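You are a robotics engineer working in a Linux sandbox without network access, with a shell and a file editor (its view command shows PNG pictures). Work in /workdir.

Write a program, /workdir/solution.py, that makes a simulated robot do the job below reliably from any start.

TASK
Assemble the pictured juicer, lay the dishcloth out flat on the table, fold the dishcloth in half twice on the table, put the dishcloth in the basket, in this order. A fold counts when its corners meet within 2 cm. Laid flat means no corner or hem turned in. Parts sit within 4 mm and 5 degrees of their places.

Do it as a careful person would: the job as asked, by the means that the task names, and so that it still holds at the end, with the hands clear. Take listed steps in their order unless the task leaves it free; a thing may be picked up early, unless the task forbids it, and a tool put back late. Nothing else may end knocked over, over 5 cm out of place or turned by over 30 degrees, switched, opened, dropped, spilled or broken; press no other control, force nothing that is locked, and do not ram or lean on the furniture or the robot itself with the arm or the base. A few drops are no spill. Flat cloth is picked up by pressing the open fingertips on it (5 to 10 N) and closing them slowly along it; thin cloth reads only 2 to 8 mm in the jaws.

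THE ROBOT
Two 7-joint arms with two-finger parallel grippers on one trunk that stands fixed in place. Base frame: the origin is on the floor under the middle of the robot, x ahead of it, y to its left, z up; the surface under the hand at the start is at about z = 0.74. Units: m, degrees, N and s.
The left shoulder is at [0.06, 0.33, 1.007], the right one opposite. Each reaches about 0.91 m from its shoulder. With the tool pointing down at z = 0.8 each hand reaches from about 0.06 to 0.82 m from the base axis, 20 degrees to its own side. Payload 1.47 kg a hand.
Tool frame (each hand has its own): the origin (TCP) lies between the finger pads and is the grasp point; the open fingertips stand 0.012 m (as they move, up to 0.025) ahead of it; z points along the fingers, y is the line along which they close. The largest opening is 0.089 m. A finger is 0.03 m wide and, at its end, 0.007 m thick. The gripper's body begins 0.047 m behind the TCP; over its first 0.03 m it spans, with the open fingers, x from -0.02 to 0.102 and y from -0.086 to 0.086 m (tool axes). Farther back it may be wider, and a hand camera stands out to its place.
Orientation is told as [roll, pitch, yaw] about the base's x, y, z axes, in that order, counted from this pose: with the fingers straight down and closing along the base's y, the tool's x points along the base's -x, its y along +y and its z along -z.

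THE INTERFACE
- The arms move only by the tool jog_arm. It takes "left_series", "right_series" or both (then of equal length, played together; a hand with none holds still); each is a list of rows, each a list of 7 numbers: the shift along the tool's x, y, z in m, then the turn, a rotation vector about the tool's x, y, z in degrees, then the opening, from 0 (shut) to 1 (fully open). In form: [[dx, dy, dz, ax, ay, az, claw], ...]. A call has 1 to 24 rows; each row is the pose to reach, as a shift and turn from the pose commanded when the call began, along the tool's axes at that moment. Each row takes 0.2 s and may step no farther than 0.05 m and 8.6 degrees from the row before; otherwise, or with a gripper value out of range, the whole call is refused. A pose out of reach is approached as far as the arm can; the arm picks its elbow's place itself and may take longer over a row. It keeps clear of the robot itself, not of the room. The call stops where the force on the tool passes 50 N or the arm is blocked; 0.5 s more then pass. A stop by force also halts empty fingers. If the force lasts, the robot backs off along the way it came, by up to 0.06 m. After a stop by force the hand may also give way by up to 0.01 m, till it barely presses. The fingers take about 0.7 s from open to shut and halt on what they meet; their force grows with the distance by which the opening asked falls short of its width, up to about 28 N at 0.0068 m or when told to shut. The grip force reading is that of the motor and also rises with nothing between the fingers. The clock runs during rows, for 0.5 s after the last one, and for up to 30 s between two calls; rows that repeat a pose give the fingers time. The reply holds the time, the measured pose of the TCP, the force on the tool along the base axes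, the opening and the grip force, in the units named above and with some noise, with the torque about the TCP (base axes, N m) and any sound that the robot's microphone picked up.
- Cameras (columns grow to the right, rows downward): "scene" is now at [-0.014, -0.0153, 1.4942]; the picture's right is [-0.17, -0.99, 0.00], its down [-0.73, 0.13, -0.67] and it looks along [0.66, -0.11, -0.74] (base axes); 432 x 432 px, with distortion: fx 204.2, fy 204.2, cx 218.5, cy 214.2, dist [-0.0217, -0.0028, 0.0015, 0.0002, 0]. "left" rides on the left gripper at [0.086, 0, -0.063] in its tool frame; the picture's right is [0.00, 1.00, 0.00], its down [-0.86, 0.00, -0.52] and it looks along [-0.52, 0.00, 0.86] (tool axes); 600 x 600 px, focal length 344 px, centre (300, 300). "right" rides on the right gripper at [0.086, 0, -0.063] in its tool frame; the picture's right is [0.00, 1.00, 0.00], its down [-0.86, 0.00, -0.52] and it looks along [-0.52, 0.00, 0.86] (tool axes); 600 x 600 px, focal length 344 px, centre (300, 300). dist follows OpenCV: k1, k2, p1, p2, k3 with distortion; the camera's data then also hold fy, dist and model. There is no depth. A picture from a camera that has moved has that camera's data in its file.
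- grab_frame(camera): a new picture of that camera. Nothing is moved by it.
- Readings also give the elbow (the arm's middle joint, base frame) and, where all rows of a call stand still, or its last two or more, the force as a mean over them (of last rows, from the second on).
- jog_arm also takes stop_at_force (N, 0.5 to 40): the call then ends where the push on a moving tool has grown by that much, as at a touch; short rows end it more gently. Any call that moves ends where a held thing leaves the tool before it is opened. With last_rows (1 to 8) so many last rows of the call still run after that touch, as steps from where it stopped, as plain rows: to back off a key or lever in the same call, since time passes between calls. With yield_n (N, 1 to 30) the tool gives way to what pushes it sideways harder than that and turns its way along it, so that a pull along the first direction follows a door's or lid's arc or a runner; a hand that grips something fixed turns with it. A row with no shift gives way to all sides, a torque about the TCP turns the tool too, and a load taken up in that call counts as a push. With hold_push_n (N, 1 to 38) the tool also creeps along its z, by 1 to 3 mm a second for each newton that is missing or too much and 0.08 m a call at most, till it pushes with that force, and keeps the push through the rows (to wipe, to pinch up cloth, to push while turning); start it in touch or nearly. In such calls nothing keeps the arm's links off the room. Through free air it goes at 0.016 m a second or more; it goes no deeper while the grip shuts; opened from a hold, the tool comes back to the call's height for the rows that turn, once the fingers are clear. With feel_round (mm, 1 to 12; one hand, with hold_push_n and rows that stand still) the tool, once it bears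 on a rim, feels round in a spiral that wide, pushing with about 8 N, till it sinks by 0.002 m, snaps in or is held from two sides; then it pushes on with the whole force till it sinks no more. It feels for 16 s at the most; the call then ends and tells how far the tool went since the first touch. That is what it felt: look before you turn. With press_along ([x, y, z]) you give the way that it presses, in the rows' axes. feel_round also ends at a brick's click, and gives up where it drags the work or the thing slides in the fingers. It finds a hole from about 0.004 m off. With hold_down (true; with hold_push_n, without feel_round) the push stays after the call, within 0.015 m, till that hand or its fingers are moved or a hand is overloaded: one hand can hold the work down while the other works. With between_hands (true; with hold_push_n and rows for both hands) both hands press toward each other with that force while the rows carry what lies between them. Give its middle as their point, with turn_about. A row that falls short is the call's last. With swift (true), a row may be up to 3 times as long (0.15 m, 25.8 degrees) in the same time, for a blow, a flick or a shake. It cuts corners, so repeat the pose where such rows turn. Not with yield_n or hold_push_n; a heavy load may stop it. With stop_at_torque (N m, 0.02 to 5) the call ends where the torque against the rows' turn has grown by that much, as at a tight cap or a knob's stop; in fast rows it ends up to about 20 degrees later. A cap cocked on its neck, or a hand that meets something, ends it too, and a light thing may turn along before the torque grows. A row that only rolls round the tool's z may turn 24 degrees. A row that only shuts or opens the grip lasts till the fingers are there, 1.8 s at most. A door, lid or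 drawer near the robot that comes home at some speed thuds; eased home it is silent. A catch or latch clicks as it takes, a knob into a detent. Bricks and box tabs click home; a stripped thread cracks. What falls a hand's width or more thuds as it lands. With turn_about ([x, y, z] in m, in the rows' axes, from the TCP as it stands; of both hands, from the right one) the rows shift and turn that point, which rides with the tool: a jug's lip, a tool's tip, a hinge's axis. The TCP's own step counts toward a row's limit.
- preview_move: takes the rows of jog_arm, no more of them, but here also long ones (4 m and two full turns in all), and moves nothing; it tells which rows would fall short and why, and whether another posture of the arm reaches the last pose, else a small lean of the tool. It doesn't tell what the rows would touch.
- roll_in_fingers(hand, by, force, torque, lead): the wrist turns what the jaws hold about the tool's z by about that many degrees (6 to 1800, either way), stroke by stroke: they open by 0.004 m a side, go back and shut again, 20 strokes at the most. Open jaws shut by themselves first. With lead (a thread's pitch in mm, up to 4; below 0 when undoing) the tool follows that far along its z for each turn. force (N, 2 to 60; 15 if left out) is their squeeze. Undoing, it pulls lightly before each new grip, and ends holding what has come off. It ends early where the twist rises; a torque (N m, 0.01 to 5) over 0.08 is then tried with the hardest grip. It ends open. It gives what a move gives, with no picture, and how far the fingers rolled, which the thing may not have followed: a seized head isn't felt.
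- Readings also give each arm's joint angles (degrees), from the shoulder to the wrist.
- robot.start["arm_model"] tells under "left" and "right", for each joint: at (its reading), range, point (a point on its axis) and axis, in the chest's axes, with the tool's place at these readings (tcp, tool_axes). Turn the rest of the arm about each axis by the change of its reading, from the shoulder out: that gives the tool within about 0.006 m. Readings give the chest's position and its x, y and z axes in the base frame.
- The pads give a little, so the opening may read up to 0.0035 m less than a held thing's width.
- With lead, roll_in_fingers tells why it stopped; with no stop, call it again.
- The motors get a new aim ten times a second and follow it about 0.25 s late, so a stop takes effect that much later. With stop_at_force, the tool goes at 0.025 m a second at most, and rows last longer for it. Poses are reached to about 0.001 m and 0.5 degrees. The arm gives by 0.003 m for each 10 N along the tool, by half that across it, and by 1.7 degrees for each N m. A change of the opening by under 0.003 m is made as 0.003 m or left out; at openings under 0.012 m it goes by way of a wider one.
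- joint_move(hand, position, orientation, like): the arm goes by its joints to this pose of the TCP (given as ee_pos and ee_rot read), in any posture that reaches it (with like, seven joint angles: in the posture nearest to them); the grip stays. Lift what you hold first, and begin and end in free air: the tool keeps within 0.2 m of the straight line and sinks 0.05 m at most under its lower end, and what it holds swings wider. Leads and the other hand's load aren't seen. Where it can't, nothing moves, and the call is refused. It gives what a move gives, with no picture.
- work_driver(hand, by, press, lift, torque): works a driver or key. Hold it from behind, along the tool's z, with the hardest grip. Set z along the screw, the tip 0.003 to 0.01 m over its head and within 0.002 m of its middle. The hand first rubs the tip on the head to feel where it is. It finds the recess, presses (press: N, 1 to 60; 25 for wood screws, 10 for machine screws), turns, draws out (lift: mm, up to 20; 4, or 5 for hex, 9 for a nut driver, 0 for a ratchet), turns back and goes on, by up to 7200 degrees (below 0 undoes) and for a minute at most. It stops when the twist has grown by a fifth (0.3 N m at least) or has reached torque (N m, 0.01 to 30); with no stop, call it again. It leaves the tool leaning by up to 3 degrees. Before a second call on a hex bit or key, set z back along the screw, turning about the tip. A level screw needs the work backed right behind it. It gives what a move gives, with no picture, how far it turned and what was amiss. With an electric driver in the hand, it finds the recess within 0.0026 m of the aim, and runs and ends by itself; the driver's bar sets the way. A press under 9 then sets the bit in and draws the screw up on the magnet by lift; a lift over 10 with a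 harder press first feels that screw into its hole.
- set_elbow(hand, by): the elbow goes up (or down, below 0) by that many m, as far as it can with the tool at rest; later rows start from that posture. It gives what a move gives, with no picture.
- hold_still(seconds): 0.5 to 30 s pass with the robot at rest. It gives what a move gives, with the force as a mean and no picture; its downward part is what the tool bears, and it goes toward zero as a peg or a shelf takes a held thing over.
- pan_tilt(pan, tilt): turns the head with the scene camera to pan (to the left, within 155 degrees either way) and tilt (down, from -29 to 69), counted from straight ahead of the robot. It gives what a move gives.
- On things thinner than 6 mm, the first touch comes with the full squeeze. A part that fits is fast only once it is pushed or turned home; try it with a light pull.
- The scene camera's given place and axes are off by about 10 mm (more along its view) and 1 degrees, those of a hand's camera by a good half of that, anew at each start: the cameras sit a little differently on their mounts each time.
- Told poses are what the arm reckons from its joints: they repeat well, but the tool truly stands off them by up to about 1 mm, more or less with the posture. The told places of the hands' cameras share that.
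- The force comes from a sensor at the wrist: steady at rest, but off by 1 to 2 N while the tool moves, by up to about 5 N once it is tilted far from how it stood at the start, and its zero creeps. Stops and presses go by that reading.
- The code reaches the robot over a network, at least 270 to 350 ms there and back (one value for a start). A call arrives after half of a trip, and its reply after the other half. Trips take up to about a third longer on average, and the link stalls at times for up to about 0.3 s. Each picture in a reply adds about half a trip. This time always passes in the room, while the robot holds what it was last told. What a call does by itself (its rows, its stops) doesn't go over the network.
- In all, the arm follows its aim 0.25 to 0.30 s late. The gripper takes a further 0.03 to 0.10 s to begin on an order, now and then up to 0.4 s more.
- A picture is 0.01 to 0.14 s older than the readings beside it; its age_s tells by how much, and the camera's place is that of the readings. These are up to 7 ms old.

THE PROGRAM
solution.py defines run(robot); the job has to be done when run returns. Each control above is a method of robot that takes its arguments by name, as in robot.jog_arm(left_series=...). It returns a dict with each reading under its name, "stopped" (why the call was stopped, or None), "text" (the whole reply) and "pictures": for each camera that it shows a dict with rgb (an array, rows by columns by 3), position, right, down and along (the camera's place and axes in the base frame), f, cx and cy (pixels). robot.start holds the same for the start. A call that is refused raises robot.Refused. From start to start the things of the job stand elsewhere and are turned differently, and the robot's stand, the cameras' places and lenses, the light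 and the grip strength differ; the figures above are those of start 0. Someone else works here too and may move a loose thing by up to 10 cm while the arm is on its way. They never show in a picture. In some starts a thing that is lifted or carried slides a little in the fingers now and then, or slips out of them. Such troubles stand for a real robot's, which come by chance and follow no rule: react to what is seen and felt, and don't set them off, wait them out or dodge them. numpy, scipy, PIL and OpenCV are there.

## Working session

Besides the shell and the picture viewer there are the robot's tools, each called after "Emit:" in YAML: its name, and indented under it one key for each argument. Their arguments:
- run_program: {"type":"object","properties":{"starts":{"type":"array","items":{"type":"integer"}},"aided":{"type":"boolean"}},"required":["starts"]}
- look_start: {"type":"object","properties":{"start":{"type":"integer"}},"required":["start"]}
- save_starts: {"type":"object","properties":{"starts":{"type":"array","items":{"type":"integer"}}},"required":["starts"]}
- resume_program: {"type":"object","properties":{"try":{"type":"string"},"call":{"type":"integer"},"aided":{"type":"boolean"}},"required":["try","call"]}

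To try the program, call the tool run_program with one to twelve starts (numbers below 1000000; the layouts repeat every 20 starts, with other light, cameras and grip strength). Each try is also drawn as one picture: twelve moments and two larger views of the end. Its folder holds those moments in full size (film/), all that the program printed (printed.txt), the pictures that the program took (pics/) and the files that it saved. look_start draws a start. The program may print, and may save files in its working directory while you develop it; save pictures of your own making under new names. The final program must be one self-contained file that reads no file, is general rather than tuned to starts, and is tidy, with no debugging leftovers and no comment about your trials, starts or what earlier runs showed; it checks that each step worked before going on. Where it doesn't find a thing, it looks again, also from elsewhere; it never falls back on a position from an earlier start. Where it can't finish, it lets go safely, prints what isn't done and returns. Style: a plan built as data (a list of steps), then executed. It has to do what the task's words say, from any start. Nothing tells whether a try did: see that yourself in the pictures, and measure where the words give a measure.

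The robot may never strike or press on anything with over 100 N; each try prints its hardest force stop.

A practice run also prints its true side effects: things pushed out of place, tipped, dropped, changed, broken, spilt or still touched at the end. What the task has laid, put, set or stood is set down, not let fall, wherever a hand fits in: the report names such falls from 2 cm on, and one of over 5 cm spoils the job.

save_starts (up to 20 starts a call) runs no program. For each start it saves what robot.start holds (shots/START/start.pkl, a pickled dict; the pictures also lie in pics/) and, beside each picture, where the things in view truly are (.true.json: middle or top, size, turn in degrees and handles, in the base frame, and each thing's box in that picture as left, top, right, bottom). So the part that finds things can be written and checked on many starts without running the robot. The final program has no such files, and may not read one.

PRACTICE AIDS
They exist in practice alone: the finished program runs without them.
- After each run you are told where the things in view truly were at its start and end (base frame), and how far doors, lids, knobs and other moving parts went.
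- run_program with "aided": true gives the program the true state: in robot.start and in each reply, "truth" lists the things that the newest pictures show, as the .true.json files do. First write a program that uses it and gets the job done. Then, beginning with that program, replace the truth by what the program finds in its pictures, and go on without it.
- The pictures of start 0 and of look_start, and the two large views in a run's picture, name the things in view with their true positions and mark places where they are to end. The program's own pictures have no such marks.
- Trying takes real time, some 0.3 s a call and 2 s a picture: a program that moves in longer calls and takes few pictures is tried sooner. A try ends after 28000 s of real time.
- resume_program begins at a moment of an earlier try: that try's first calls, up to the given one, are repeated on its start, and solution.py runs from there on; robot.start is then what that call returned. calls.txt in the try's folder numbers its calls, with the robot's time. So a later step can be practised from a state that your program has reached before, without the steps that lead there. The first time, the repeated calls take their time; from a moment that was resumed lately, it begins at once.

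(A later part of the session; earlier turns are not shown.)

```bash
cd /workdir && cat src/d_outline.py && cat dev/build.sh dev/res.sh && cat dev/hook.py dev/x5.py
```

```text
# ---------------------------------------------------------------- finding the cloth and the basket

CLOTH_SIZE = (0.396, 0.294)
BASKET_SIZE = np.array([0.264, 0.214])
BASKET_FLOOR = TABLE + 0.005
BASKET_RIM = TABLE + 0.04
SPACING = 0.002


@dataclass(frozen=True)
class Corner:
    """A vertex of an outline, the ways that its sides run, and how true a corner it looks."""
    place: np.ndarray
    onward: np.ndarray
    backward: np.ndarray
    quality: float


class Outline:
    """The cloth's outline on the table, counter-clockwise, as all the views agree on it."""

    def __init__(self, views, centre, half=0.42, step=0.001):
        grid = Map(centre, half, step)
        reds = np.array([grid.of(view, view.colours["red"], TABLE + 0.002) for view in views])
        shown = np.array([grid.of(view, view.unhidden, TABLE + 0.002) for view in views]) > 0.9
        anywhere = (reds * shown).max(0)
        everywhere = np.where(shown, reds, 1).min(0) * shown.any(0)
        mask = (cv2.GaussianBlur(everywhere, (0, 0), 1.0) > 0.5).astype(np.uint8)
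        contours = cv2.findContours(mask, cv2.RETR_EXTERNAL, cv2.CHAIN_APPROX_NONE)[0]
        contour = max(contours, key=cv2.contourArea, default=np.zeros((1, 1, 2), np.int32))
        self.area = cv2.contourArea(contour) * step ** 2
        if self.area < 0.003:
            raise Trouble("the dishcloth is not to be seen")
        cells = contour[:, 0, ::-1]
        self.whole = bool(cv2.erode(shown.any(0).astype(np.uint8), np.ones((7, 7)))[tuple(cells.T)].all())
        parallax = cv2.distanceTransform((anywhere > 0.5).astype(np.uint8), cv2.DIST_L2, 3)
        points = np.c_[grid.origin + step * cells, step * parallax[tuple(cells.T)]]
        points = gaussian_filter1d(points, 1.5, axis=0, mode="wrap")
        run = np.r_[0, np.cumsum(np.linalg.norm(np.diff(points[:, :2], axis=0), axis=1))]
        even = np.column_stack([np.interp(np.arange(0, run[-1], SPACING), run, column) for column in points.T])
        self.points, self.raised = even[:, :2], even[:, 2]
        (x, y), sides, angle = cv2.minAreaRect(self.points.astype(np.float32))
        self.centre, self.size = np.array([x, y]), sorted(sides, reverse=True)
        self.lengthwise = toward(angle + 90 * (sides[1] > sides[0]))

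    def corner(self, index):
        """Fit a corner to the outline on both sides of one of its points."""
        lines, bend, raised = [], 0.0, 0.0
        for sense in (1, -1):
            side = (index + sense * np.arange(3, 19)) % len(self.points)
            middle = self.points[side].mean(0)
            _, spread, axes = np.linalg.svd(self.points[side] - middle)
            lines.append((middle, axes[0] * np.sign(axes[0] @ (middle - self.points[index]))))
            bend, raised = bend + spread[1] / 4, raised + self.raised[side].mean() / 2
        (first, onward), (second, backward) = lines
        skew = wrap(bearing(backward) - bearing(onward) - 90)
        place = first + onward * np.linalg.lstsq(np.c_[onward, -backward], second - first)[0][0]
        blunt = np.linalg.norm(self.points - place, axis=1).min()
        flaws = (skew / 20, bend / 0.002, blunt / 0.006, raised / 0.007)
        return Corner(place if blunt < 0.005 else self.points[index], onward, backward,
                      1 / (1 + sum(flaw ** 2 for flaw in flaws)))

    @cached_property
    def corners(self):
        """The chief vertices of the outline's hull, counter-clockwise."""
        hull = sorted(cv2.convexHull(self.points.astype(np.float32), returnPoints=False).ravel())
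        while len(hull) > 3:
            here = self.points[hull]
            before, after = np.roll(here, 1, 0) - here, np.roll(here, -1, 0) - here
            heights = (abs(before[:, 0] * after[:, 1] - before[:, 1] * after[:, 0])
                       / np.linalg.norm(after - before, axis=1))
            if heights.min() > 0.012:
                break
            del hull[np.argmin(heights)]
        return [max((self.corner((index + shift) % len(self.points)) for shift in range(-8, 9, 2)),
                    key=lambda corner: corner.quality) for index in hull]

    @cached_property
    def quad(self):
        """The corners at the near left, the near right, the far right and the far left."""
        askew = wrap(bearing(self.lengthwise), 90)
        return [max(self.corners, key=lambda corner: corner.place @ toward(askew + angle))
                for angle in (135, 225, 315, 45)]


@dataclass(frozen=True)
class Basket:
    centre: np.ndarray
    yaw: float

    def distance(self, xy):
        """How far points lie outside the rim; below zero, inside it."""
        local = (xy - self.centre) @ np.column_stack([toward(self.yaw), toward(self.yaw + 90)])
        beyond = abs(local) - BASKET_SIZE / 2 + 0.02
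        return np.linalg.norm(np.maximum(beyond, 0), axis=-1) + np.minimum(beyond.max(-1), 0) - 0.02


def blend(grid, views, images, z):
    """The mean of what the views show on a grid."""
    shown = [grid.of(view, view.unhidden, z) > 0.99 for view in views]
    shown = [cv2.erode(each.astype(np.float32), np.ones((5, 5)))[..., None] for each in shown]
    return sum(each * np.atleast_3d(image) for each, image in zip(shown, images)) / (sum(shown) + 0.3)


def find_basket(views, centre, half, step=0.003):
    """The basket, by the edges of its rim and its golden colour."""
    grid, patch = Map(centre, np.add(half, 0.18), step), Map((0, 0), 0.18, step)
    edges = blend(grid, views, [edge_field(grid.of(view, view.light, BASKET_RIM), 0.04) for view in views],
                  BASKET_RIM)
    wicker = blend(grid, views, [grid.of(view, view.colours["wicker"], BASKET_RIM) for view in views],
                   BASKET_RIM)[..., 0]
    found = []
    for yaw in range(-180, 0, 3):
        distance = Basket(np.zeros(2), yaw).distance(patch.xy).astype(np.float32)
        angle = 2 * np.arctan2(*np.gradient(distance))
        rim, inside, around = (zone.astype(np.float32) / zone.sum() for zone in (
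            abs(distance + 0.004) < 0.006, abs(distance + 0.02) < 0.015, abs(distance - 0.025) < 0.01))
        score = (cv2.filter2D(edges[..., 0], -1, rim * np.cos(angle))
                 + cv2.filter2D(edges[..., 1], -1, rim * np.sin(angle))
                 + cv2.filter2D(wicker, -1, 0.5 * (inside - around)))
        found.append((float(score.max()), Basket(grid.peak(score), yaw)))
    score, basket = max(found, key=lambda each: each[0])
    log("basket", score, basket)
    if score < 0.3:
        raise Trouble("the basket is not to be seen")
    return basket


def table_edge(views):
    """Where along x the bright top begins."""
    grid = Map((0.3, -0.25), (0.18, 0.3), 0.002)
    steps = [np.gradient(grid.of(view, view.light[..., 0].copy(), TABLE), axis=0) for view in views]
    return float(grid.xy[np.argmax(np.clip(blend(grid, views, steps, TABLE), -0.3, 0.3).sum((1, 2))), 0, 0])
#!/bin/bash
# build.sh [experiment file]: with a file, a practice build; without, the final program
cd /workdir
if [ -n "$1" ]; then cat src/*.py dev/hook.py "$1" > solution.py; else cat src/*.py | grep -v '^ *log(' > solution.py; fi
python3 -m py_compile solution.py && rm -rf __pycache__
#!/bin/bash
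# res.sh EXPERIMENT RUN START CALL: practice build that begins from the saved state after that call
cd /workdir; dev/build.sh $1 && python3 - $2 $3 $4 <<'PY' >> solution.py
import sys,pickle,zlib,base64
S=pickle.load(open(f'runs/{int(sys.argv[1]):03d}_start{sys.argv[2]}/states.pkl','rb')); n=int(sys.argv[3])
print('STATE =',base64.b64encode(zlib.compress(pickle.dumps((n,S[n])))))
PY


# ---- practice-only logging ----
import pickle, time, traceback, sys
np.set_printoptions(precision=4, suppress=True, linewidth=200)
LOG = open("log.txt", "w", buffering=1)
NAMES={'stand':'juicer stand','cup':'juice cup','strainer':'pip strainer','sieve':'pulp sieve','lime cone':'lime cone','lemon cone':'lemon cone','dome':'dust dome','grip':'dome grip'}
def log(*a): print(' '.join(map(str,a)).replace('np.float64','').replace('array','').replace('Sighting',''), file=LOG)
class Spy:
    def __init__(s, robot):
        s._r = robot; s.start = robot.start; s.Refused = robot.Refused; s.n = 0; s.truth = {}; s.t = 0; s.hist=[]; s.t0=time.time(); s.note(robot.start)
    def note(s, r):
        for t in r.get('truth') or []: s.truth[t['name']] = t
        if r.get('truth'): s.hist.append((s.n, r['truth'], {k:v for k,v in r.items() if k.endswith(('ee_pos','ee_rot','width','time_s'))}))
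    def __getattr__(s, name):
        f = getattr(s._r, name)
        def call(**kw):
            keep_state(s.n)
            try: r = f(**kw)
            except s.Refused as e:
                s.n += 1; log(f'  #{s.n} {name} REFUSED', e); raise
            s.n += 1; s.note(r); s.t = r.get('time_s', s.t)
            if name == 'grab_frame': log(f'  #{s.n} pic', kw['camera']); return r
            hs = [h for h in HANDS if h + '_series' in kw or kw.get('hand') == h] or ['left']
            o = {k: v for k, v in kw.items() if k not in ('left_series', 'right_series', 'position', 'orientation', 'like', 'hand', 'press_along')}
            extra = [l.replace('out of reach, approached as far as the arm can', 'OOR') for l in r['text'].split('\n') if not l.startswith(('left_', 'right_', 'time_s', 'chest', 'head', 'truth')) and l.strip() and 'all rows' not in l.lower() and 'joints allow' not in l]
            log(f'  #{s.n} {s.t} {name[:5]}', len(kw.get(hs[0] + '_series', [])), o or '', *[f"{h[0]} {r[h+'_ee_pos']} {r[h+'_ee_rot']} F{r.get(h+'_mean force', r[h+'_wrist_force'])} w{r[h+'_grip_width']}" for h in hs], 'STOP ' + r['stopped'].split('; the commanded')[0].replace('the force on the tool changed by as much as was asked','force') if r['stopped'] else '', ' | '.join(l for l in extra if not (r['stopped'] and l[:15] in r['stopped']))[:300], {k:v for k,v in r.items() if k not in s.start and k not in ('truth','stopped','text') and 'mean' not in k and 'allow' not in k and 'stopped' not in k and 'reach' not in k and k!='heard'} or '')
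            return r
        return call
    def foot(s, part):
        t = s.truth.get(NAMES[part.name])
        if not t: return None
        c = np.array([*t['centre'][:2], t['foot_top_z'][0]])
        if part.name == 'cup': c[:2] -= 0.018 * toward(t['yaw'])
        return c, t['tilt'], t['yaw']
def run(robot):
    global SPY
    SPY = Spy(robot)
    try: experiment(SPY)
    except Exception:
        log(traceback.format_exc()); print(traceback.format_exc().strip().split('\n')[-1][:200])
    finally:
        keep_state(SPY.n); pickle.dump(STATES, open('states.pkl', 'wb'))
        pickle.dump(SPY.hist, open('truth.pkl', 'wb'))
        if BODIES: pickle.dump(BODIES[0].cameras, open('cameras.pkl', 'wb'))
        log('wall', round(time.time() - SPY.t0), 'sim', SPY.t)
BODIES = []
_init = Body.__init__
def _init2(self, robot): _init(self, robot); BODIES.append(self)
Body.__init__ = _init2
def _cloth(s):
    t = s.truth.get('dishcloth')
    return t and ('CLOTH', t['own_corners'], t['lies_open'], t['top_z'])
def _outline(s, o):
    return ('OUT area %.4f whole %d size %.3f %.3f' % (o.area, o.whole, *o.size), [(*np.round(c.place, 3).tolist(), round(float(c.quality), 2)) for c in o.corners], s.cloth())
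Spy.cloth, Spy.outline = _cloth, _outline
def fake_juicer(robot, b):
    J = Juicer(b); t = robot.truth['juicer stand']
    J.seen[STAND] = Sighting(np.r_[t['centre'][:2], TABLE]); J.level = lambda: 0.973
    return J
STANDS = [[0.383, -0.042], [0.458, 0.15], [0.43, 0.047], [0.431, 0.0], [0.409, 0.132], [0.329, 0.007], [0.442, -0.045], [0.309, -0.029], [0.386, 0.048], [0.295, 0.149], [0.317, 0.143], [0.308, -0.037], [0.337, -0.003], [0.338, 0.189], [0.407, -0.016], [0.445, 0.125], [0.491, 0.149], [0.384, 0.125], [0.344, 0.033], [0.413, 0.077]]
def layout_index(robot):
    return int(np.argmin(np.linalg.norm(np.array(STANDS) - robot.truth['juicer stand']['centre'][:2], axis=1)))
def real_juicer(robot, b):
    J = Juicer(b); J.search(); J.true_up(); J.level = lambda: 0.973
    return J
STATES = {}; LIVE = {}
def _track(cls):
    init = cls.__init__
    def init2(self, *a): init(self, *a); LIVE[cls.__name__] = self
    cls.__init__ = init2
for _c in (Body, Juicer, Cloth): _track(_c)
def _plain(v):
    if isinstance(v, dict): return ('dict', [(_plain(k), _plain(x)) for k, x in v.items()])
    if isinstance(v, (list, tuple)): return (type(v).__name__, [_plain(x) for x in v])
    if isinstance(v, Part): return ('part', v.name)
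    if isinstance(v, (Arm, Sighting, Outline, Corner, Basket, Pinch)): return ('obj', type(v).__name__, _plain(dict(v.__dict__)))
    return ('raw', v)
def _live(v):
    if v[0] == 'dict': return {_live(k): _live(x) for k, x in v[1]}
    if v[0] in ('list', 'tuple'): return {'list': list, 'tuple': tuple}[v[0]](map(_live, v[1]))
    if v[0] == 'part': return next(p for p in PARTS if p.name == v[1])
    if v[0] == 'obj': o = object.__new__(globals()[v[1]]); o.__dict__.update(_live(v[2])); return o
    return v[1]
def keep_state(n):
    STATES[n] = pickle.dumps({k: _plain({a: x for a, x in o.__dict__.items() if not callable(x) and a not in ('robot', 'body', 'juicer', 'views', 'level', 'reading')}) for k, o in LIVE.items()})
def restored(robot):
    import base64, zlib
    n, blob = pickle.loads(zlib.decompress(base64.b64decode(STATE))); st = pickle.loads(blob); robot.n = n
    b, J, C = (object.__new__(c) for c in (Body, Juicer, Cloth))
    for o in (b, J, C): o.__dict__.update(_live(st[type(o).__name__])); LIVE[type(o).__name__] = o
    b.robot, b.reading, J.body, J.views, C.body, C.juicer = robot, robot.start, b, [], b, J
    if len(J.stack) < 8: J.level = lambda: 0.973
    BODIES.append(b)
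    return b, J, C
SNAP = []
def _snap(s):
    for cam in SNAP: s.grab_frame(camera=cam)
Spy.snap = _snap
def true_corners(): return np.array(SPY.truth['dishcloth']['own_corners'])
def try_pinch(b, C, hand, spot, inward, yaw, inner, opening, lean, force, steps=12):
    yaw = yaw + wrap(bearing(across(inward)) - yaw, 180)
    tool = tips_at(spot + (inner - opening / 2) * inward, TABLE + 0.0006, yaw, lean * inward, opening)
    b.move(hand, np.r_[shifted(tool, z=0.04), opening], shifted(tool, z=0.012), step=0.02, wait=1)
    shares = np.r_[np.zeros(7), np.linspace(0, 1, steps)]
    C.rub(hand, b.aim[hand], np.outer(shares, opening / 2 * inward), opening * (1 - shares), force)
    lifted = shifted(tool, opening / 2 * inward, 0.012)
    for _ in range(2):
        if not b.move(hand, np.r_[lifted, 0], wait=1): break
    C.pinches[hand] = Pinch(tips_at(spot + (inner - PINCH_OPENING / 2) * inward, TABLE, yaw, (0, 0), PINCH_OPENING), inward, spot)
    return lifted
def experiment(robot):
    b, J, C = restored(robot); SNAP.append('right'); robot.grab_frame(camera='right')
    C.fold_across(); C.look(); C.stow()
    C.outline.centre = C.basket.centre - (0.1, 0); C.look()
```

```bash
cd /workdir && cat src/c_juicer.py
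```

```text
# ---------------------------------------------------------------- assembling the juicer

@dataclass(frozen=True)
class Fitting:
    """How a part is taken and where it sits.

    The fingertips reach down to `tips` over its foot and `aside` from its axis, around a
    spot `width` thick.  Seated, its foot is `seat` over the foot of `base`, the part that
    centres it, and has `play` to either side.  It wedges in over the last `taper` of the way.
    """
    part: Part
    base: Part
    seat: float
    tips: float
    width: float
    aside: float = 0.0
    play: float = 0.0
    taper: float = 0.0
    clicks: bool = False


CUP_TAPER = 4.5
HANDLE_BEARING = -90.0
PITCHES = (0, 7, -7, 14, -14)
PART_SURVEY = (((0.45, 0.3), 0.46, 40, 31), ((0.48, 0.25), 0.42, 90, 10), ((0.45, 0.35), 0.42, 180, 0),
               ((0.5, 0.1), 0.46, 180, -20), ((0.45, 0.15), 0.42, 260, 10))
CLOTH_SURVEY = (((0.45, -0.3), 0.42, 180, 0), ((0.6, -0.15), 0.47, 180, -25), ((0.5, -0.1), 0.42, 100, 10),
                ((0.5, -0.15), 0.42, 260, 10), ((0.55, -0.1), 0.48, 320, 31))


def survey(body, hand, stations):
    return body.survey(hand, [viewpoint((*xy, TABLE), *rest) for xy, *rest in stations])


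def hand_points(tool, opening):
    """Points on the outside of the fingers and under the gripper's body."""
    body = itertools.product(np.linspace(-0.02, 0.102, 7), np.linspace(-0.05, 0.05, 5), [-0.047])
    return np.vstack([*finger_points(opening), *body]) @ axes_of(tool).T + tool[:3]


def carried(tool, start, end, twist=0.0):
    """The tool pose that takes a held part from one sighting to another, twisted on its axis."""
    change = end.axes @ turn(twist * UP) @ start.axes.T
    return pose_of(end.foot + change @ (tool[:3] - start.foot), change @ axes_of(tool))


class Juicer:
    """The parts, where they were last seen, and the left hand's work on them."""

    def __init__(self, body):
        self.body = body
        self.seen, self.homes, self.stack, self.views = {}, {}, [STAND], []
        self.handle = HANDLE_BEARING

    # Looking

    def search(self):
        """Find the stand and the loose parts from high above."""
        self.body.park("right")
        self.views, taken = survey(self.body, "left", PART_SURVEY), []
        for part in PARTS:
            if part is STAND or part not in self.stack:
                seen = scan_rings(part, self.views, np.array([0.5, 0.22, TRAY]), (0.3, 0.44), 0.002, taken)
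                log("search", part.name, seen, SPY.foot(part))
                if seen.score > 0.5 or part not in self.seen:
                    taken.append((seen.foot, part.radius))
                    self.note(part, replace(seen, foot=np.r_[seen.foot[:2], support(part, self.views, seen)]))

    def note(self, part, seen):
        """Remember where a part is; the parts that are assembled move together."""
        shift = np.r_[(seen.foot - self.seen.get(part, seen).foot)[:2], 0]
        if part in self.stack and length(shift) > 0.004:
            for other in self.stack:
                self.seen[other] = replace(self.seen[other], foot=self.seen[other].foot + shift)
        self.seen[part] = seen
        if self.is_loose(part):
            self.homes[part] = seen

    def is_loose(self, part):
        return self.seen[part].foot[2] < TRAY + 0.002

    def from_above(self, part, rolls=(0, 45, -45, 90, -90)):
        """A picture from as straight above a part as the arm can get."""
        body, target = self.body, self.seen[part].foot + part.height * UP
        inward = body.arms["left"].heading(target) + 180
        for slant, roll in itertools.product((0, 15, 30), rolls):
            tool = viewpoint(target, 0.19, inward + roll, slant)
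            if body.reaches("left", tool, at_height(tool, max(tool[2], self.level()))):
                self.travel(tool, FULL_OPENING)
                return body.look("left")
        raise Trouble(f"the {part.name} is out of reach")

    def true_up(self):
        """Shift the left camera's mount so that the stand is seen in one place from all sides."""
        terms, feet = [], []
        for roll in (100, -100, 0):
            view = self.from_above(STAND, (roll, roll / 2, 0))
            seen = fit_rings(STAND, [view], scan_rings(STAND, [view], self.seen[STAND].foot, 0.008))
            terms.append(np.c_[np.eye(2), -view.axes[:2, :2]])
            feet.append(seen.foot[:2] - self.seen[STAND].foot[:2])
        terms, feet = np.vstack([*terms, np.diag([0, 0, 0.2, 0.2])]), np.r_[np.ravel(feet), np.zeros(4)]
        answer = np.linalg.lstsq(terms, feet)[0]
        log("true_up", answer, terms @ answer - feet)
        if abs(terms @ answer - feet).max() < 0.001:
            self.body.cameras["left"][0][:2] += answer[2:]

    def locate(self, part):
        """Measure a part from above; look farther afield if it has gone."""
        for _ in range(4):
            view, foot = self.from_above(part), self.seen[part].foot
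            near = scan_rings(part, [view], foot, 0.008)
            log("locate", part.name, near, SPY.foot(part))
            if near.score > 0.58:
                self.note(part, fit_rings(part, [view], near))
                return view
            taken = [(seen.foot, other.radius) for other, seen in self.seen.items()
                     if other is not part and not (part in self.stack and other in self.stack)]
            far = scan_rings(part, [view], foot, 0.14, 0.002, taken)
            log("  far", far)
            if far.score < 0.55:
                self.search()
            elif part in self.stack:
                self.note(part, far)
            else:
                self.note(part, replace(far, foot=np.r_[far.foot[:2], support(part, [view], far)]))
        raise Trouble(f"the {part.name} is not to be seen standing anywhere")

    # Moving

    def top(self, parts):
        return max(self.seen[part].foot[2] + part.height for part in parts)

    def level(self):
        """The height at which the empty hand clears all parts."""
        return self.top(self.seen) + 0.06

    def travel(self, goal, opening=None, hanging=0.0):
        """Take the left hand to a pose, over all the parts on the way."""
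        self.body.travel("left", goal, self.level() + hanging, opening)

    def clearance(self, part, tool, opening):
        points, least = hand_points(tool, opening), 0.015
        for other, seen in self.seen.items():
            if other is not part:
                radius = 0.092 if other is CUP else other.radius
                beside = np.linalg.norm(points[:, :2] - seen.foot[:2], axis=1) - radius
                least = min(least, np.maximum(beside, points[:, 2] - seen.foot[2] - other.height).min())
        return least

    def grasps(self, fitting, views):
        """Ways to take an upright part, as (side, yaw, lean, yaw at its seat)."""
        part, level = fitting.part, np.zeros(2)
        if part is CUP:
            handle = handle_bearing(views, self.seen[part])
            return [(handle + 180, handle + flip, toward(handle) * CUP_TAPER, HANDLE_BEARING + flip)
                    for flip in (-90, 90)]
        if part is SIEVE:
            tab = tab_bearing(views, self.seen[part])
            return [(side, side, level, self.handle + 180) for side in (tab, tab + 180)]
        return [(0, yaw, level, self.handle + 180) for yaw in range(0, 360, 15)]

    def choose_grasp(self, fitting, views, opening):
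        """The reachable grasp with the most room, and the hand's yaw at the part's seat."""
        part, arm, choices = fitting.part, self.body.arms["left"], []
        for (side, yaw, lean, seat_yaw), pitch in itertools.product(self.grasps(fitting, views), PITCHES):
            tips = fitting.tips + FINGER_WIDTH / 2 * abs(toward(pitch)[1])
            tool = tips_at(fitting.aside * toward(side), tips, yaw, lean + pitch * toward(yaw), fitting.width)
            tool = carried(tool, Sighting(np.zeros(3)), self.seen[part])
            rolls = abs(arm.roll(tool)) + abs(arm.roll(pose(self.seen[STAND].foot, 0, seat_yaw)))
            camera_to_leaflet = max(0.3, -toward(yaw)[0]) * (part is SIEVE)
            merit = (self.clearance(part, tool, opening) - 0.02 * camera_to_leaflet - 1e-5 * rolls
                     - 0.001 * abs(pitch))
            choices.append((merit, tool, seat_yaw))
        for _, tool, seat_yaw in sorted(choices, key=lambda choice: -choice[0]):
            if self.body.reaches("left", tool, at_height(tool, self.level() + fitting.tips)):
                return tool, seat_yaw
        raise Trouble(f"the {part.name} is out of reach")

    def holds(self, fitting):
        return -0.0033 < self.body.width("left") - fitting.width < 0.0022

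    def let_go(self, fitting, seen):
        body = self.body
        body.grip("left", fitting.width + 0.008, rows=2)
        self.seen[fitting.part] = seen
        body.move("left", at_height(body.aim["left"], seen.foot[2] + fitting.part.height + 0.045))

    def take(self, fitting):
        """Grasp a part and lift it; tell how it is held, or None if that has not worked."""
        body, part = self.body, fitting.part
        above = self.locate(part)
        seen, opening = self.seen[part], fitting.width + (0.022 if fitting.width < 0.02 else 0.014)
        tool, _ = self.choose_grasp(fitting, [above, *self.views], opening)
        self.travel(at_height(tool, seen.foot[2] + part.height + 0.085), FULL_OPENING)
        slanted = body.look("left")
        again = fit_rings(part, [slanted], seen)
        log("take", seen, again, SPY.foot(part))
        if again.score < 0.4 or length(again.foot - seen.foot) > 0.004:
            return None
        tool, seat_yaw = self.choose_grasp(fitting, [above, slanted], opening)
        body.settle("left", np.r_[at_height(tool, max(tool[2], seen.foot[2] + part.height + 0.034)), opening])
        if body.move("left", tool, stop_at_force=6):
            return None
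        body.grip("left", 0, rows=4)
        if not self.holds(fitting):
            body.grip("left", opening)
            return None
        grasp = body.tool("left")
        if not fitting.aside:
            closing = axes_of(grasp)[:, 1]
            seen = replace(seen, foot=seen.foot - closing * (closing @ (seen.foot - grasp[:3])))
        log("held", seen, SPY.foot(part))
        body.move("left", shifted(body.aim["left"], z=0.02), step=0.01)
        return grasp, seen, seat_yaw

    def seat_of(self, fitting):
        """Where a part belongs: on its base, and as near the stand's axis as its play allows."""
        foot = self.seen[fitting.base].foot + fitting.seat * UP
        off = (self.seen[STAND].foot - foot)[:2]
        return Sighting(foot + np.r_[unit(off) * min(length(off), fitting.play), 0])

    def lower(self, seat, force=4):
        """Lower the held part till it bears; tell how far short of its seat that is."""
        self.body.move("left", shifted(seat, z=-0.008), stop_at_force=force, step=0.003)
        return self.body.tool("left")[2] - seat[2]

    def insert(self, fitting, seat):
        """Lower the held part into its seat, feeling for it if it lands on a rim."""
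        body, slack = self.body, 0.004 if fitting.clicks else 0.0025
        short = self.lower(seat)
        log("touch", round(short * 1000, 1), SPY.foot(fitting.part), SPY.foot(fitting.base))
        if slack < short < fitting.taper and self.holds(fitting):
            short = self.lower(seat, force=9)
            log("pushed", round(short * 1000, 1), SPY.foot(fitting.part), SPY.foot(fitting.base))
        if slack < short < 0.03 and self.holds(fitting):
            body.move("left", body.aim["left"], wait=3, hold_push_n=9, feel_round=5)
            body.move("left", shifted(body.aim["left"], z=0.003))
            short = self.lower(at_height(body.aim["left"], seat[2]))
            log("felt", round(short * 1000, 1), SPY.foot(fitting.part), SPY.foot(fitting.base))
        return -0.004 < short < slack and self.holds(fitting)

    def put(self, fitting, grasp, held, seat_yaw):
        """Set the held part in its seat, or back where it stood if it does not go in."""
        body, goal = self.body, self.seat_of(fitting)
        seat = carried(grasp, held, goal, seat_yaw - grasp[5])
        over = shifted(seat, z=self.top(self.stack) - goal.foot[2] + 0.022)
        self.travel(over, hanging=fitting.tips)
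        body.settle("left", over)
        if self.holds(fitting) and self.insert(fitting, seat):
            self.let_go(fitting, goal)
            return True
        if self.holds(fitting):
            home = self.homes[fitting.part]
            back = carried(grasp, held, home)
            self.travel(shifted(back, z=0.035), hanging=fitting.tips + 0.015)
            self.lower(back)
            self.let_go(fitting, home)
        return False

    def press(self, fitting):
        """Press a part home with the shut fingertips; tell whether it is home."""
        body, seen = self.body, self.seen[fitting.part]
        tool = tips_at(seen.foot, seen.foot[2] + fitting.part.height, body.aim["left"][5])
        for force in (28, 36):
            self.travel(shifted(tool, z=0.03), 0.0)
            body.settle("left", shifted(tool, z=0.01))
            body.move("left", shifted(tool, z=-0.016), stop_at_force=force, step=0.002)
            clicked, short = body.heard_click(), body.tool("left")[2] - tool[2]
            log("press", round(short * 1000, 1), clicked, SPY.foot(fitting.part))
            body.move("left", shifted(tool, z=0.02))
            if clicked:
                return True
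        return abs(short) < 0.002

    def sits(self, fitting):
        """Whether the part is seen level in its place."""
        part, goal = fitting.part, self.seen[fitting.base].foot + fitting.seat * UP
        view = self.from_above(part)
        seen = self.seen[part] = fit_rings(part, [view], scan_rings(part, [view], goal, 0.012))
        log("sits", seen, SPY.foot(part), "\n   fit5", fit_rings(part, [view], seen, 5))
        if part is CUP:
            self.handle = handle_bearing([view], seen)
        if part in (SIEVE, LIME, LEMON):
            strainer = fit_rings(STRAINER, [view], self.seen[STRAINER])
            log("   strainer", strainer, SPY.foot(STRAINER))
            self.note(STRAINER, strainer)
            goal[:2] = strainer.foot[:2]
        return seen.score > 0.5 and length(seen.foot - goal) < 0.004

    def fit(self, fitting):
        """Put one part on the juicer."""
        log("=====", fitting.part.name)
        for attempt in range(6):
            if (attempt or fitting.base is STAND) and self.is_loose(fitting.part):
                self.locate(self.stack[-1])
            taken = self.take(fitting)
            if (taken and self.put(fitting, *taken) and (not fitting.clicks or self.press(fitting))
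                    and self.sits(fitting)):
                self.stack.append(fitting.part)
                return
            log("RETRY", SPY.foot(fitting.part))
        raise Trouble(f"the {fitting.part.name} does not sit in its place")


FITTINGS = (
    Fitting(CUP, STAND, seat=0.016, tips=0.05, width=0.0056, aside=0.0507, taper=0.009),
    Fitting(STRAINER, CUP, seat=0.063, tips=0.006, width=0.01, play=0.001),
    Fitting(SIEVE, STRAINER, seat=0.004, tips=0.007, width=0.004, aside=0.03, play=0.0005),
    Fitting(LIME, STRAINER, seat=0.004, tips=0.005, width=0.038, clicks=True),
    Fitting(LEMON, LIME, seat=0.0, tips=0.005, width=0.058),
    Fitting(DOME, STRAINER, seat=0.016, tips=0.0555, width=0.012, play=0.001),
    Fitting(GRIP, DOME, seat=0.0545, tips=0.006, width=0.029, clicks=True),
)
```

```bash
cd /workdir && cat src/b_parts.py; ls runs | tail -30; tail -30 runs/028_start21/calls.txt; tail -40 runs/028_start21/log.txt | cut -c1-400
```

```text
# ---------------------------------------------------------------- finding the juicer's parts

TRAY = TABLE + 0.004


@dataclass(frozen=True)
class Part:
    """A round part.  Its rings are given by radius and height over its foot, in mm.

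    edges are (radius, height, weight); a weight below zero marks a ring of radial slots.
    patches are (colour, radius, height, weight); below zero, the colour must be absent.
    """
    name: str
    radius: float
    height: float
    edges: tuple
    patches: tuple


STAND = Part("stand", 0.066, 0.028,
             ((59.5, 27.5, 0.35), (53.25, 27, 0.25), (65, 12, 0.2), (66, 0, 0.2), (51, 16, 0.2)),
             (("green", 56, 28, 0.4), ("green", 62, 14, 0.4), ("green", 76, 14, -0.8)))
CUP = Part("cup", 0.0555, 0.075, ((55.5, 75, 0.4), (52, 74.5, 0.4), (47, 5, 0.3), (50, 0.5, 0.3)),
           (("pale", 20, 5, 0.2),))
STRAINER = Part("strainer", 0.06, 0.026,
                ((60.25, 15.5, 0.3), (50.25, 25.5, 0.2), (53.25, 25, 0.15), (46.75, 4, 0.1),
                 (36, 4, -0.35)),
                (("pale", 20, 4, 0.15), ("pale", 56, 16, 0.15)))
SIEVE = Part("sieve", 0.045, 0.026, ((45.25, 2, 0.45), (31, 2.5, 0.45), (38.25, 3, -0.1)),
             (("orange", 32.5, 2, 0.3), ("orange", 43.5, 2, 0.3), ("orange", 20, 2, -0.3),
              ("orange", 54, 2, -0.3)))
LIME = Part("lime cone", 0.019, 0.034, ((19.25, 8, 0.8), (8, 26.5, 0.1), (2, 33.5, 0.1)),
            (("green", 14, 15, 0.4), ("green", 3, 30, 0.2), ("green", 27, 8, -0.6)))
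LEMON = Part("lemon cone", 0.029, 0.054, ((29, 10, 0.85), (2, 54, 0.15)),
             (("yellow", 23, 20, 0.4), ("yellow", 8, 42, 0.2), ("yellow", 39, 8, -0.6)))
DOME = Part("dome", 0.0595, 0.069,
            ((59, 30.5, 0.35), (39.75, 51, 0.3), (12, 54, 0.4), (5, 68.5, 0.2)),
            (("pale", 25, 51, 0.2),))
GRIP = Part("grip", 0.0145, 0.023, ((15, 15, 0.45), (12.25, 22, 0.55)),
            (("yellow", 10, 23, 0.6), ("yellow", 23, 15, -0.6)))
PARTS = (STAND, LEMON, SIEVE, LIME, GRIP, STRAINER, DOME, CUP)


@dataclass(frozen=True)
class Sighting:
    """The middle of a part's foot, its lean as a rotation vector, and how well it fitted."""
    foot: np.ndarray
    score: float = 0.0
    tilt: tuple = (0.0, 0.0)

    @property
    def axes(self):
        return turn([*self.tilt, 0.0])


def circle(count):
    angles = np.linspace(0, 2 * np.pi, count, endpoint=False)
    return np.column_stack([np.cos(angles), np.sin(angles), np.zeros(count)])


def ring_kernels(radius, step):
    """Filters that average along a ring: plainly, and against its doubled normal angle."""
    reach = math.ceil(radius / step) + 1
    x, y = np.mgrid[-reach:reach + 1, -reach:reach + 1]
    weight = np.maximum(0, 1 - abs(np.hypot(x, y) - radius / step))
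    weight, angle = weight / weight.sum(), np.arctan2(x, y)
    return [(weight * wave).astype(np.float32) for wave in (1, np.cos(2 * angle), np.sin(2 * angle))]


def scan_rings(part, views, foot, reach, step=0.0015, taken=()):
    """The place within reach of a foot, and at its height, where the part fits best.

    It does not stand in the places that are taken, given as (foot, radius).
    """
    margin = part.radius + 0.014
    grid = Map(foot, np.add(reach, margin), step)
    total, count = 0, 0
    for view in views:
        score = 0
        for radius, z, weight in part.edges:
            field = edge_field(grid.of(view, view.light, foot[2] + z / 1000), 0.02)
            _, cosine, sine = ring_kernels(radius / 1000, step)
            score += weight * (cv2.filter2D(field[..., 0], -1, cosine)
                               + cv2.filter2D(field[..., 1], -1, sine))
        for colour, radius, z, weight in part.patches:
            seen = grid.of(view, view.colours[colour], foot[2] + z / 1000)
            score += weight * cv2.filter2D(seen, -1, ring_kernels(radius / 1000, step)[0])
        unhidden = grid.of(view, view.unhidden, foot[2] + part.height / 2)
        shown = cv2.blur(unhidden, (2 * round(part.radius / step) + 1,) * 2) ** 2
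        total, count = total + shown * score, count + shown
    scores = np.where((abs(grid.xy - foot[:2]) <= reach).all(2), total / (count + 0.3), -1)
    for other, radius in taken:
        scores[np.linalg.norm(grid.xy - other[:2], axis=2) < radius] = -1
    return Sighting(np.r_[grid.peak(scores), foot[2]], float(scores.max()))


def fit_rings(part, views, guess, free=2):
    """Lay the part's rings on the edges in the views.

    Two free numbers fit its place, three also its height and five also its lean.
    """
    spokes = circle(90)
    radii, heights, weights = np.array(part.edges, float).T
    rings = (radii[:, None, None] * spokes + heights[:, None, None] * UP) / 1000
    scale = np.array([0.001, 0.001, 0.001, 1.0, 1.0])
    numbers = np.r_[guess.foot, guess.tilt] / scale

    def score(values, fields):
        values = np.r_[values, numbers[free:]] * scale
        points = rings @ turn([*values[3:], 0.0]).T + values[:3]
        total = 0.0
        for view, field in zip(views, fields):
            pixels = view.pixels(points)
            run = np.roll(pixels, 1, 1) - np.roll(pixels, -1, 1)
            angle = 2 * np.arctan2(run[..., 0], -run[..., 1])
            edge = view.sample(field, points)
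            total += weights @ (edge[..., 0] * np.cos(angle) + edge[..., 1] * np.sin(angle)).mean(1)
        return total / len(views)

    for blur, stride in ((2.0, 1.5), (0.6, 0.4)):
        fields = [cv2.GaussianBlur(view.edges, (0, 0), blur) for view in views]
        simplex = numbers[:free] + stride * np.vstack([np.zeros(free), np.eye(free)])
        best = minimize(lambda values: -score(values, fields), numbers[:free], method="Nelder-Mead",
                        options={"initial_simplex": simplex, "xatol": 0.04, "fatol": 1e-3})
        numbers[:free] = best.x
    numbers *= scale
    return Sighting(numbers[:3], -float(best.fun), tuple(numbers[3:].tolist()))


def best_bearing(views, images, seen, points, weights):
    """The turn about a part's axis at which weighted points (mm) meet the highest values."""
    angles = np.arange(-180, 180, 0.5)
    places = np.einsum("tab,pb->tpa", turn(angles[:, None] * UP), np.array(points) / 1000)
    places = places @ seen.axes.T + seen.foot
    score = 0
    for view, image in zip(views, images):
        shown = view.sample(view.unhidden, places).min(1) > 0.9
        if shown.any():
            values = view.sample(image, places) @ weights
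            score += np.where(shown, values - np.median(values[shown]), 0)
    return float(angles[np.argmax(score)])


def handle_bearing(views, cup):
    """Where the cup's white handle points."""
    path = ((62, 64), (68, 64), (74, 63), (80, 60), (84, 52), (85, 44))
    points = [(r, side, z) for side in (-2, 2, -13, 13) for r, z in path]
    images = [view.light[..., 2].copy() for view in views]
    return best_bearing(views, images, cup, points, np.repeat([1, 1, -1, -1], len(path)))


def tab_bearing(views, sieve):
    """Where one of the sieve's two upright tabs stands."""
    points = list(itertools.product((-43, -40, -37, -34, 34, 37, 40, 43), (-1, 1), (9, 14, 19, 24)))
    images = [np.clip(view.tint[0], 0.3, 0.9) for view in views]
    return best_bearing(views, images, sieve, points, np.ones(len(points)))


def support(part, views, seen):
    """The height of what a part stands on: the bare table or the tray."""
    around = np.r_[seen.foot[:2], TABLE] + circle(36) * (part.radius + 0.012)
    wood, pale = (sum(view.sample(view.colours[name], around).sum() for view in views)
                  for name in ("wood", "pale"))
    return TABLE if wood > pale else TRAY
017_start21
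017_start22
017_start24
017_start26
017_start28
017_start29
017_start31
018_start20
018_start21
018_start22
018_start24
018_start26
018_start28
018_start29
018_start31
019_start20
019_start21
019_start22
019_start24
019_start26
019_start31
020_start21
021_start21
022_start21
023_start21
024_start21
025_start21
026_start21
027_start21
028_start21
104 236.9 s jog_arm
105 238.7 s jog_arm
106 239.1 s grab_frame
107 244.3 s jog_arm
108 244.6 s grab_frame
109 246.4 s jog_arm
110 248.8 s jog_arm
111 250.4 s joint_move
112 252.2 s jog_arm
113 252.6 s grab_frame
114 254.4 s joint_move
115 254.7 s grab_frame
116 257.9 s jog_arm
117 259.5 s jog_arm
118 264.5 s jog_arm
119 265.9 s jog_arm
120 266.2 s grab_frame
121 272.0 s jog_arm
122 277.1 s jog_arm
123 277.4 s grab_frame
124 283.4 s jog_arm
125 283.7 s grab_frame
126 288.1 s jog_arm
127 290.1 s jog_arm
128 293.6 s jog_arm
129 295.9 s joint_move
130 298.5 s jog_arm
131 298.9 s grab_frame
132 300.8 s joint_move
133 301.1 s grab_frame
  #105 238.7 jog_a 5  r [0.4195, -0.4597, 0.7792] [0.1, 0.1, 178.4] F[-0.2, 0.7, 6.0] w0.0065   
over ('CLOTH', [[0.346, -0.449, 0.773], [0.346, -0.49, 0.745], [0.348, -0.495, 0.741], [0.357, -0.438, 0.755]], 0.25, 0.773)
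  #106 pic right
  #107 244.3 jog_a 20  r [0.4166, -0.534, 0.7767] [0.0, -0.1, 178.5] F[-0.1, 0.3, 0.1] w0.0424   
opened ('CLOTH', [[0.343, -0.509, 0.741], [0.346, -0.49, 0.742], [0.347, -0.495, 0.741], [0.345, -0.511, 0.748]], 0.26, 0.758)
  #108 pic right
  #109 246.4 jog_a 4  r [0.4161, -0.5341, 0.8366] [0.1, 0.0, 178.5] F[0.0, 0.0, -0.2] w0.0424   
released ('CLOTH', [[0.342, -0.509, 0.741], [0.345, -0.49, 0.742], [0.347, -0.495, 0.741], [0.345, -0.512, 0.747]], 0.27, 0.758)
  #110 248.8 jog_a 8  r [0.4165, -0.5335, 1.0968] [0.1, 0.0, 178.5] F[0.1, 0.0, -0.6] w0.0424   
  #111 250.4 joint 0  r [0.3782, -0.3817, 1.0997] [0.0, 16.2, -179.8] F[0.3, -0.1, 0.3] w0.0424   
  #112 252.2 jog_a 3  r [0.3793, -0.3821, 1.0996] [0.1, 16.1, -179.9] F[0.52, -0.07, 0.09] w0.0889   
  #113 pic right
  #114 254.4 joint 0  r [0.4767, -0.2212, 1.0704] [-0.1, 0.0, -179.8] F[-0.1, 0.2, 0.1] w0.0889   
  #115 pic right
look ('OUT area 0.0298 whole 1 size 0.202 0.152', [(0.342, -0.515, 0.7), (0.483, -0.522, 0.52), (0.5, -0.321, 0.76), (0.347, -0.316, 0.57)], ('CLOTH', [[0.342, -0.509, 0.741], [0.345, -0.49, 0.742], [0.347, -0.495, 0.741], [0.345, -0.512, 0.747]], 0.27, 0.758))
  #116 257.9 jog_a 8  r [0.4229, -0.3312, 0.8438] [8.9, 0.1, 177.1] F[0.1, 0.1, 0.4] w0.0424   
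  #117 259.5 jog_a 4  r [0.4229, -0.3308, 0.7758] [8.9, 0.0, 176.9] F[0.1, 0.0, 0.1] w0.0424   
  #118 264.5 jog_a 21 {'hold_push_n': 8} r [0.4226, -0.3508, 0.7662] [9.2, 0.1, 176.9] F[0.0, 3.49, 7.69] w0.0127   
  #119 265.9 jog_a 2  r [0.4213, -0.3495, 0.7745] [9.2, 0.0, 176.9] F[0.1, -0.2, 0.0] w0.0127   
pinched right 0.0127 ('CLOTH', [[0.343, -0.527, 0.741], [0.345, -0.508, 0.742], [0.347, -0.513, 0.741], [0.341, -0.52, 0.751]], 0.25, 0.768)
  #120 pic right
  #121 272.0 jog_a 24  r [0.452, -0.4887, 0.9885] [0.1, 1.4, 175.8] F[0.1, 0.1, -0.3] w0.0125   
  #122 277.1 jog_a 21  r [0.7954, -0.4192, 0.9869] [-1.3, 15.0, 167.9] F[0.59, -0.04, -0.12] w0.0125   
over ('CLOTH', [[0.805, -0.456, 0.741], [0.81, -0.461, 0.741], [0.8, -0.422, 0.77], [0.787, -0.437, 0.783]], 0.12, 0.985)
  #123 pic right
  #124 283.4 jog_a 24  r [0.836, -0.2229, 0.7823] [-6.3, 16.9, 166.9] F[0.4, -0.2, 0.5] w0.0023   
over ('CLOTH', [[0.79, -0.417, 0.741], [0.78, -0.401, 0.781], [0.787, -0.381, 0.764], [0.772, -0.371, 0.755]], 0.23, 0.798)
  #125 pic right
  #126 288.1 jog_a 17 {'hold_push_n': 4} r [0.8444, -0.2019, 0.7753] [-6.1, 16.9, 167.3] F[0.2, -1.1, 4.0] w0.0424   
opened ('CLOTH', [[0.789, -0.417, 0.741], [0.789, -0.402, 0.768], [0.787, -0.379, 0.756], [0.773, -0.371, 0.754]], 0.25, 0.79)
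  #127 290.1 jog_a 5  r [0.8434, -0.2015, 0.8324] [-6.3, 16.8, 167.2] F[0.6, -0.1, 0.0] w0.0421   
released ('CLOTH', [[0.789, -0.417, 0.741], [0.789, -0.402, 0.768], [0.787, -0.379, 0.756], [0.773, -0.371, 0.754]], 0.25, 0.79)
  #128 293.6 jog_a 8  r [0.7557, -0.2152, 1.0977] [-6.3, 16.7, 167.2] F[0.5, 0.0, 0.4] w0.0421   
  #129 295.9 joint 0  r [0.6911, -0.3653, 1.0998] [-0.1, 16.1, 179.9] F[0.5, 0.0, 0.2] w0.0421   
  #130 298.5 jog_a 3  r [0.69, -0.3663, 1.0995] [-0.1, 16.1, 179.9] F[0.65, -0.11, 0.24] w0.0889   
  #131 pic right
  #132 300.8 joint 0  r [0.6791, -0.2241, 1.071] [-0.1, 0.0, -179.9] F[0.1, -0.3, 0.2] w0.0889   
  #133 pic right
look ('OUT area 0.0293 whole 1 size 0.250 0.140', [(0.748, -0.414, 0.14), (0.849, -0.444, 0.41), (0.887, -0.378, 0.1), (0.903, -0.219, 0.35), (0.843, -0.186, 0.09), (0.784, -0.185, 0.66), (0.738, -0.388, 0.2)], ('CLOTH', [[0.789, -0.417, 0.741], [0.789, -0.402, 0.768], [0.787, -0.379, 0.756], [0.773, -0.371, 0.754]], 0.25, 0.79))
wall 241 sim 300.8
```

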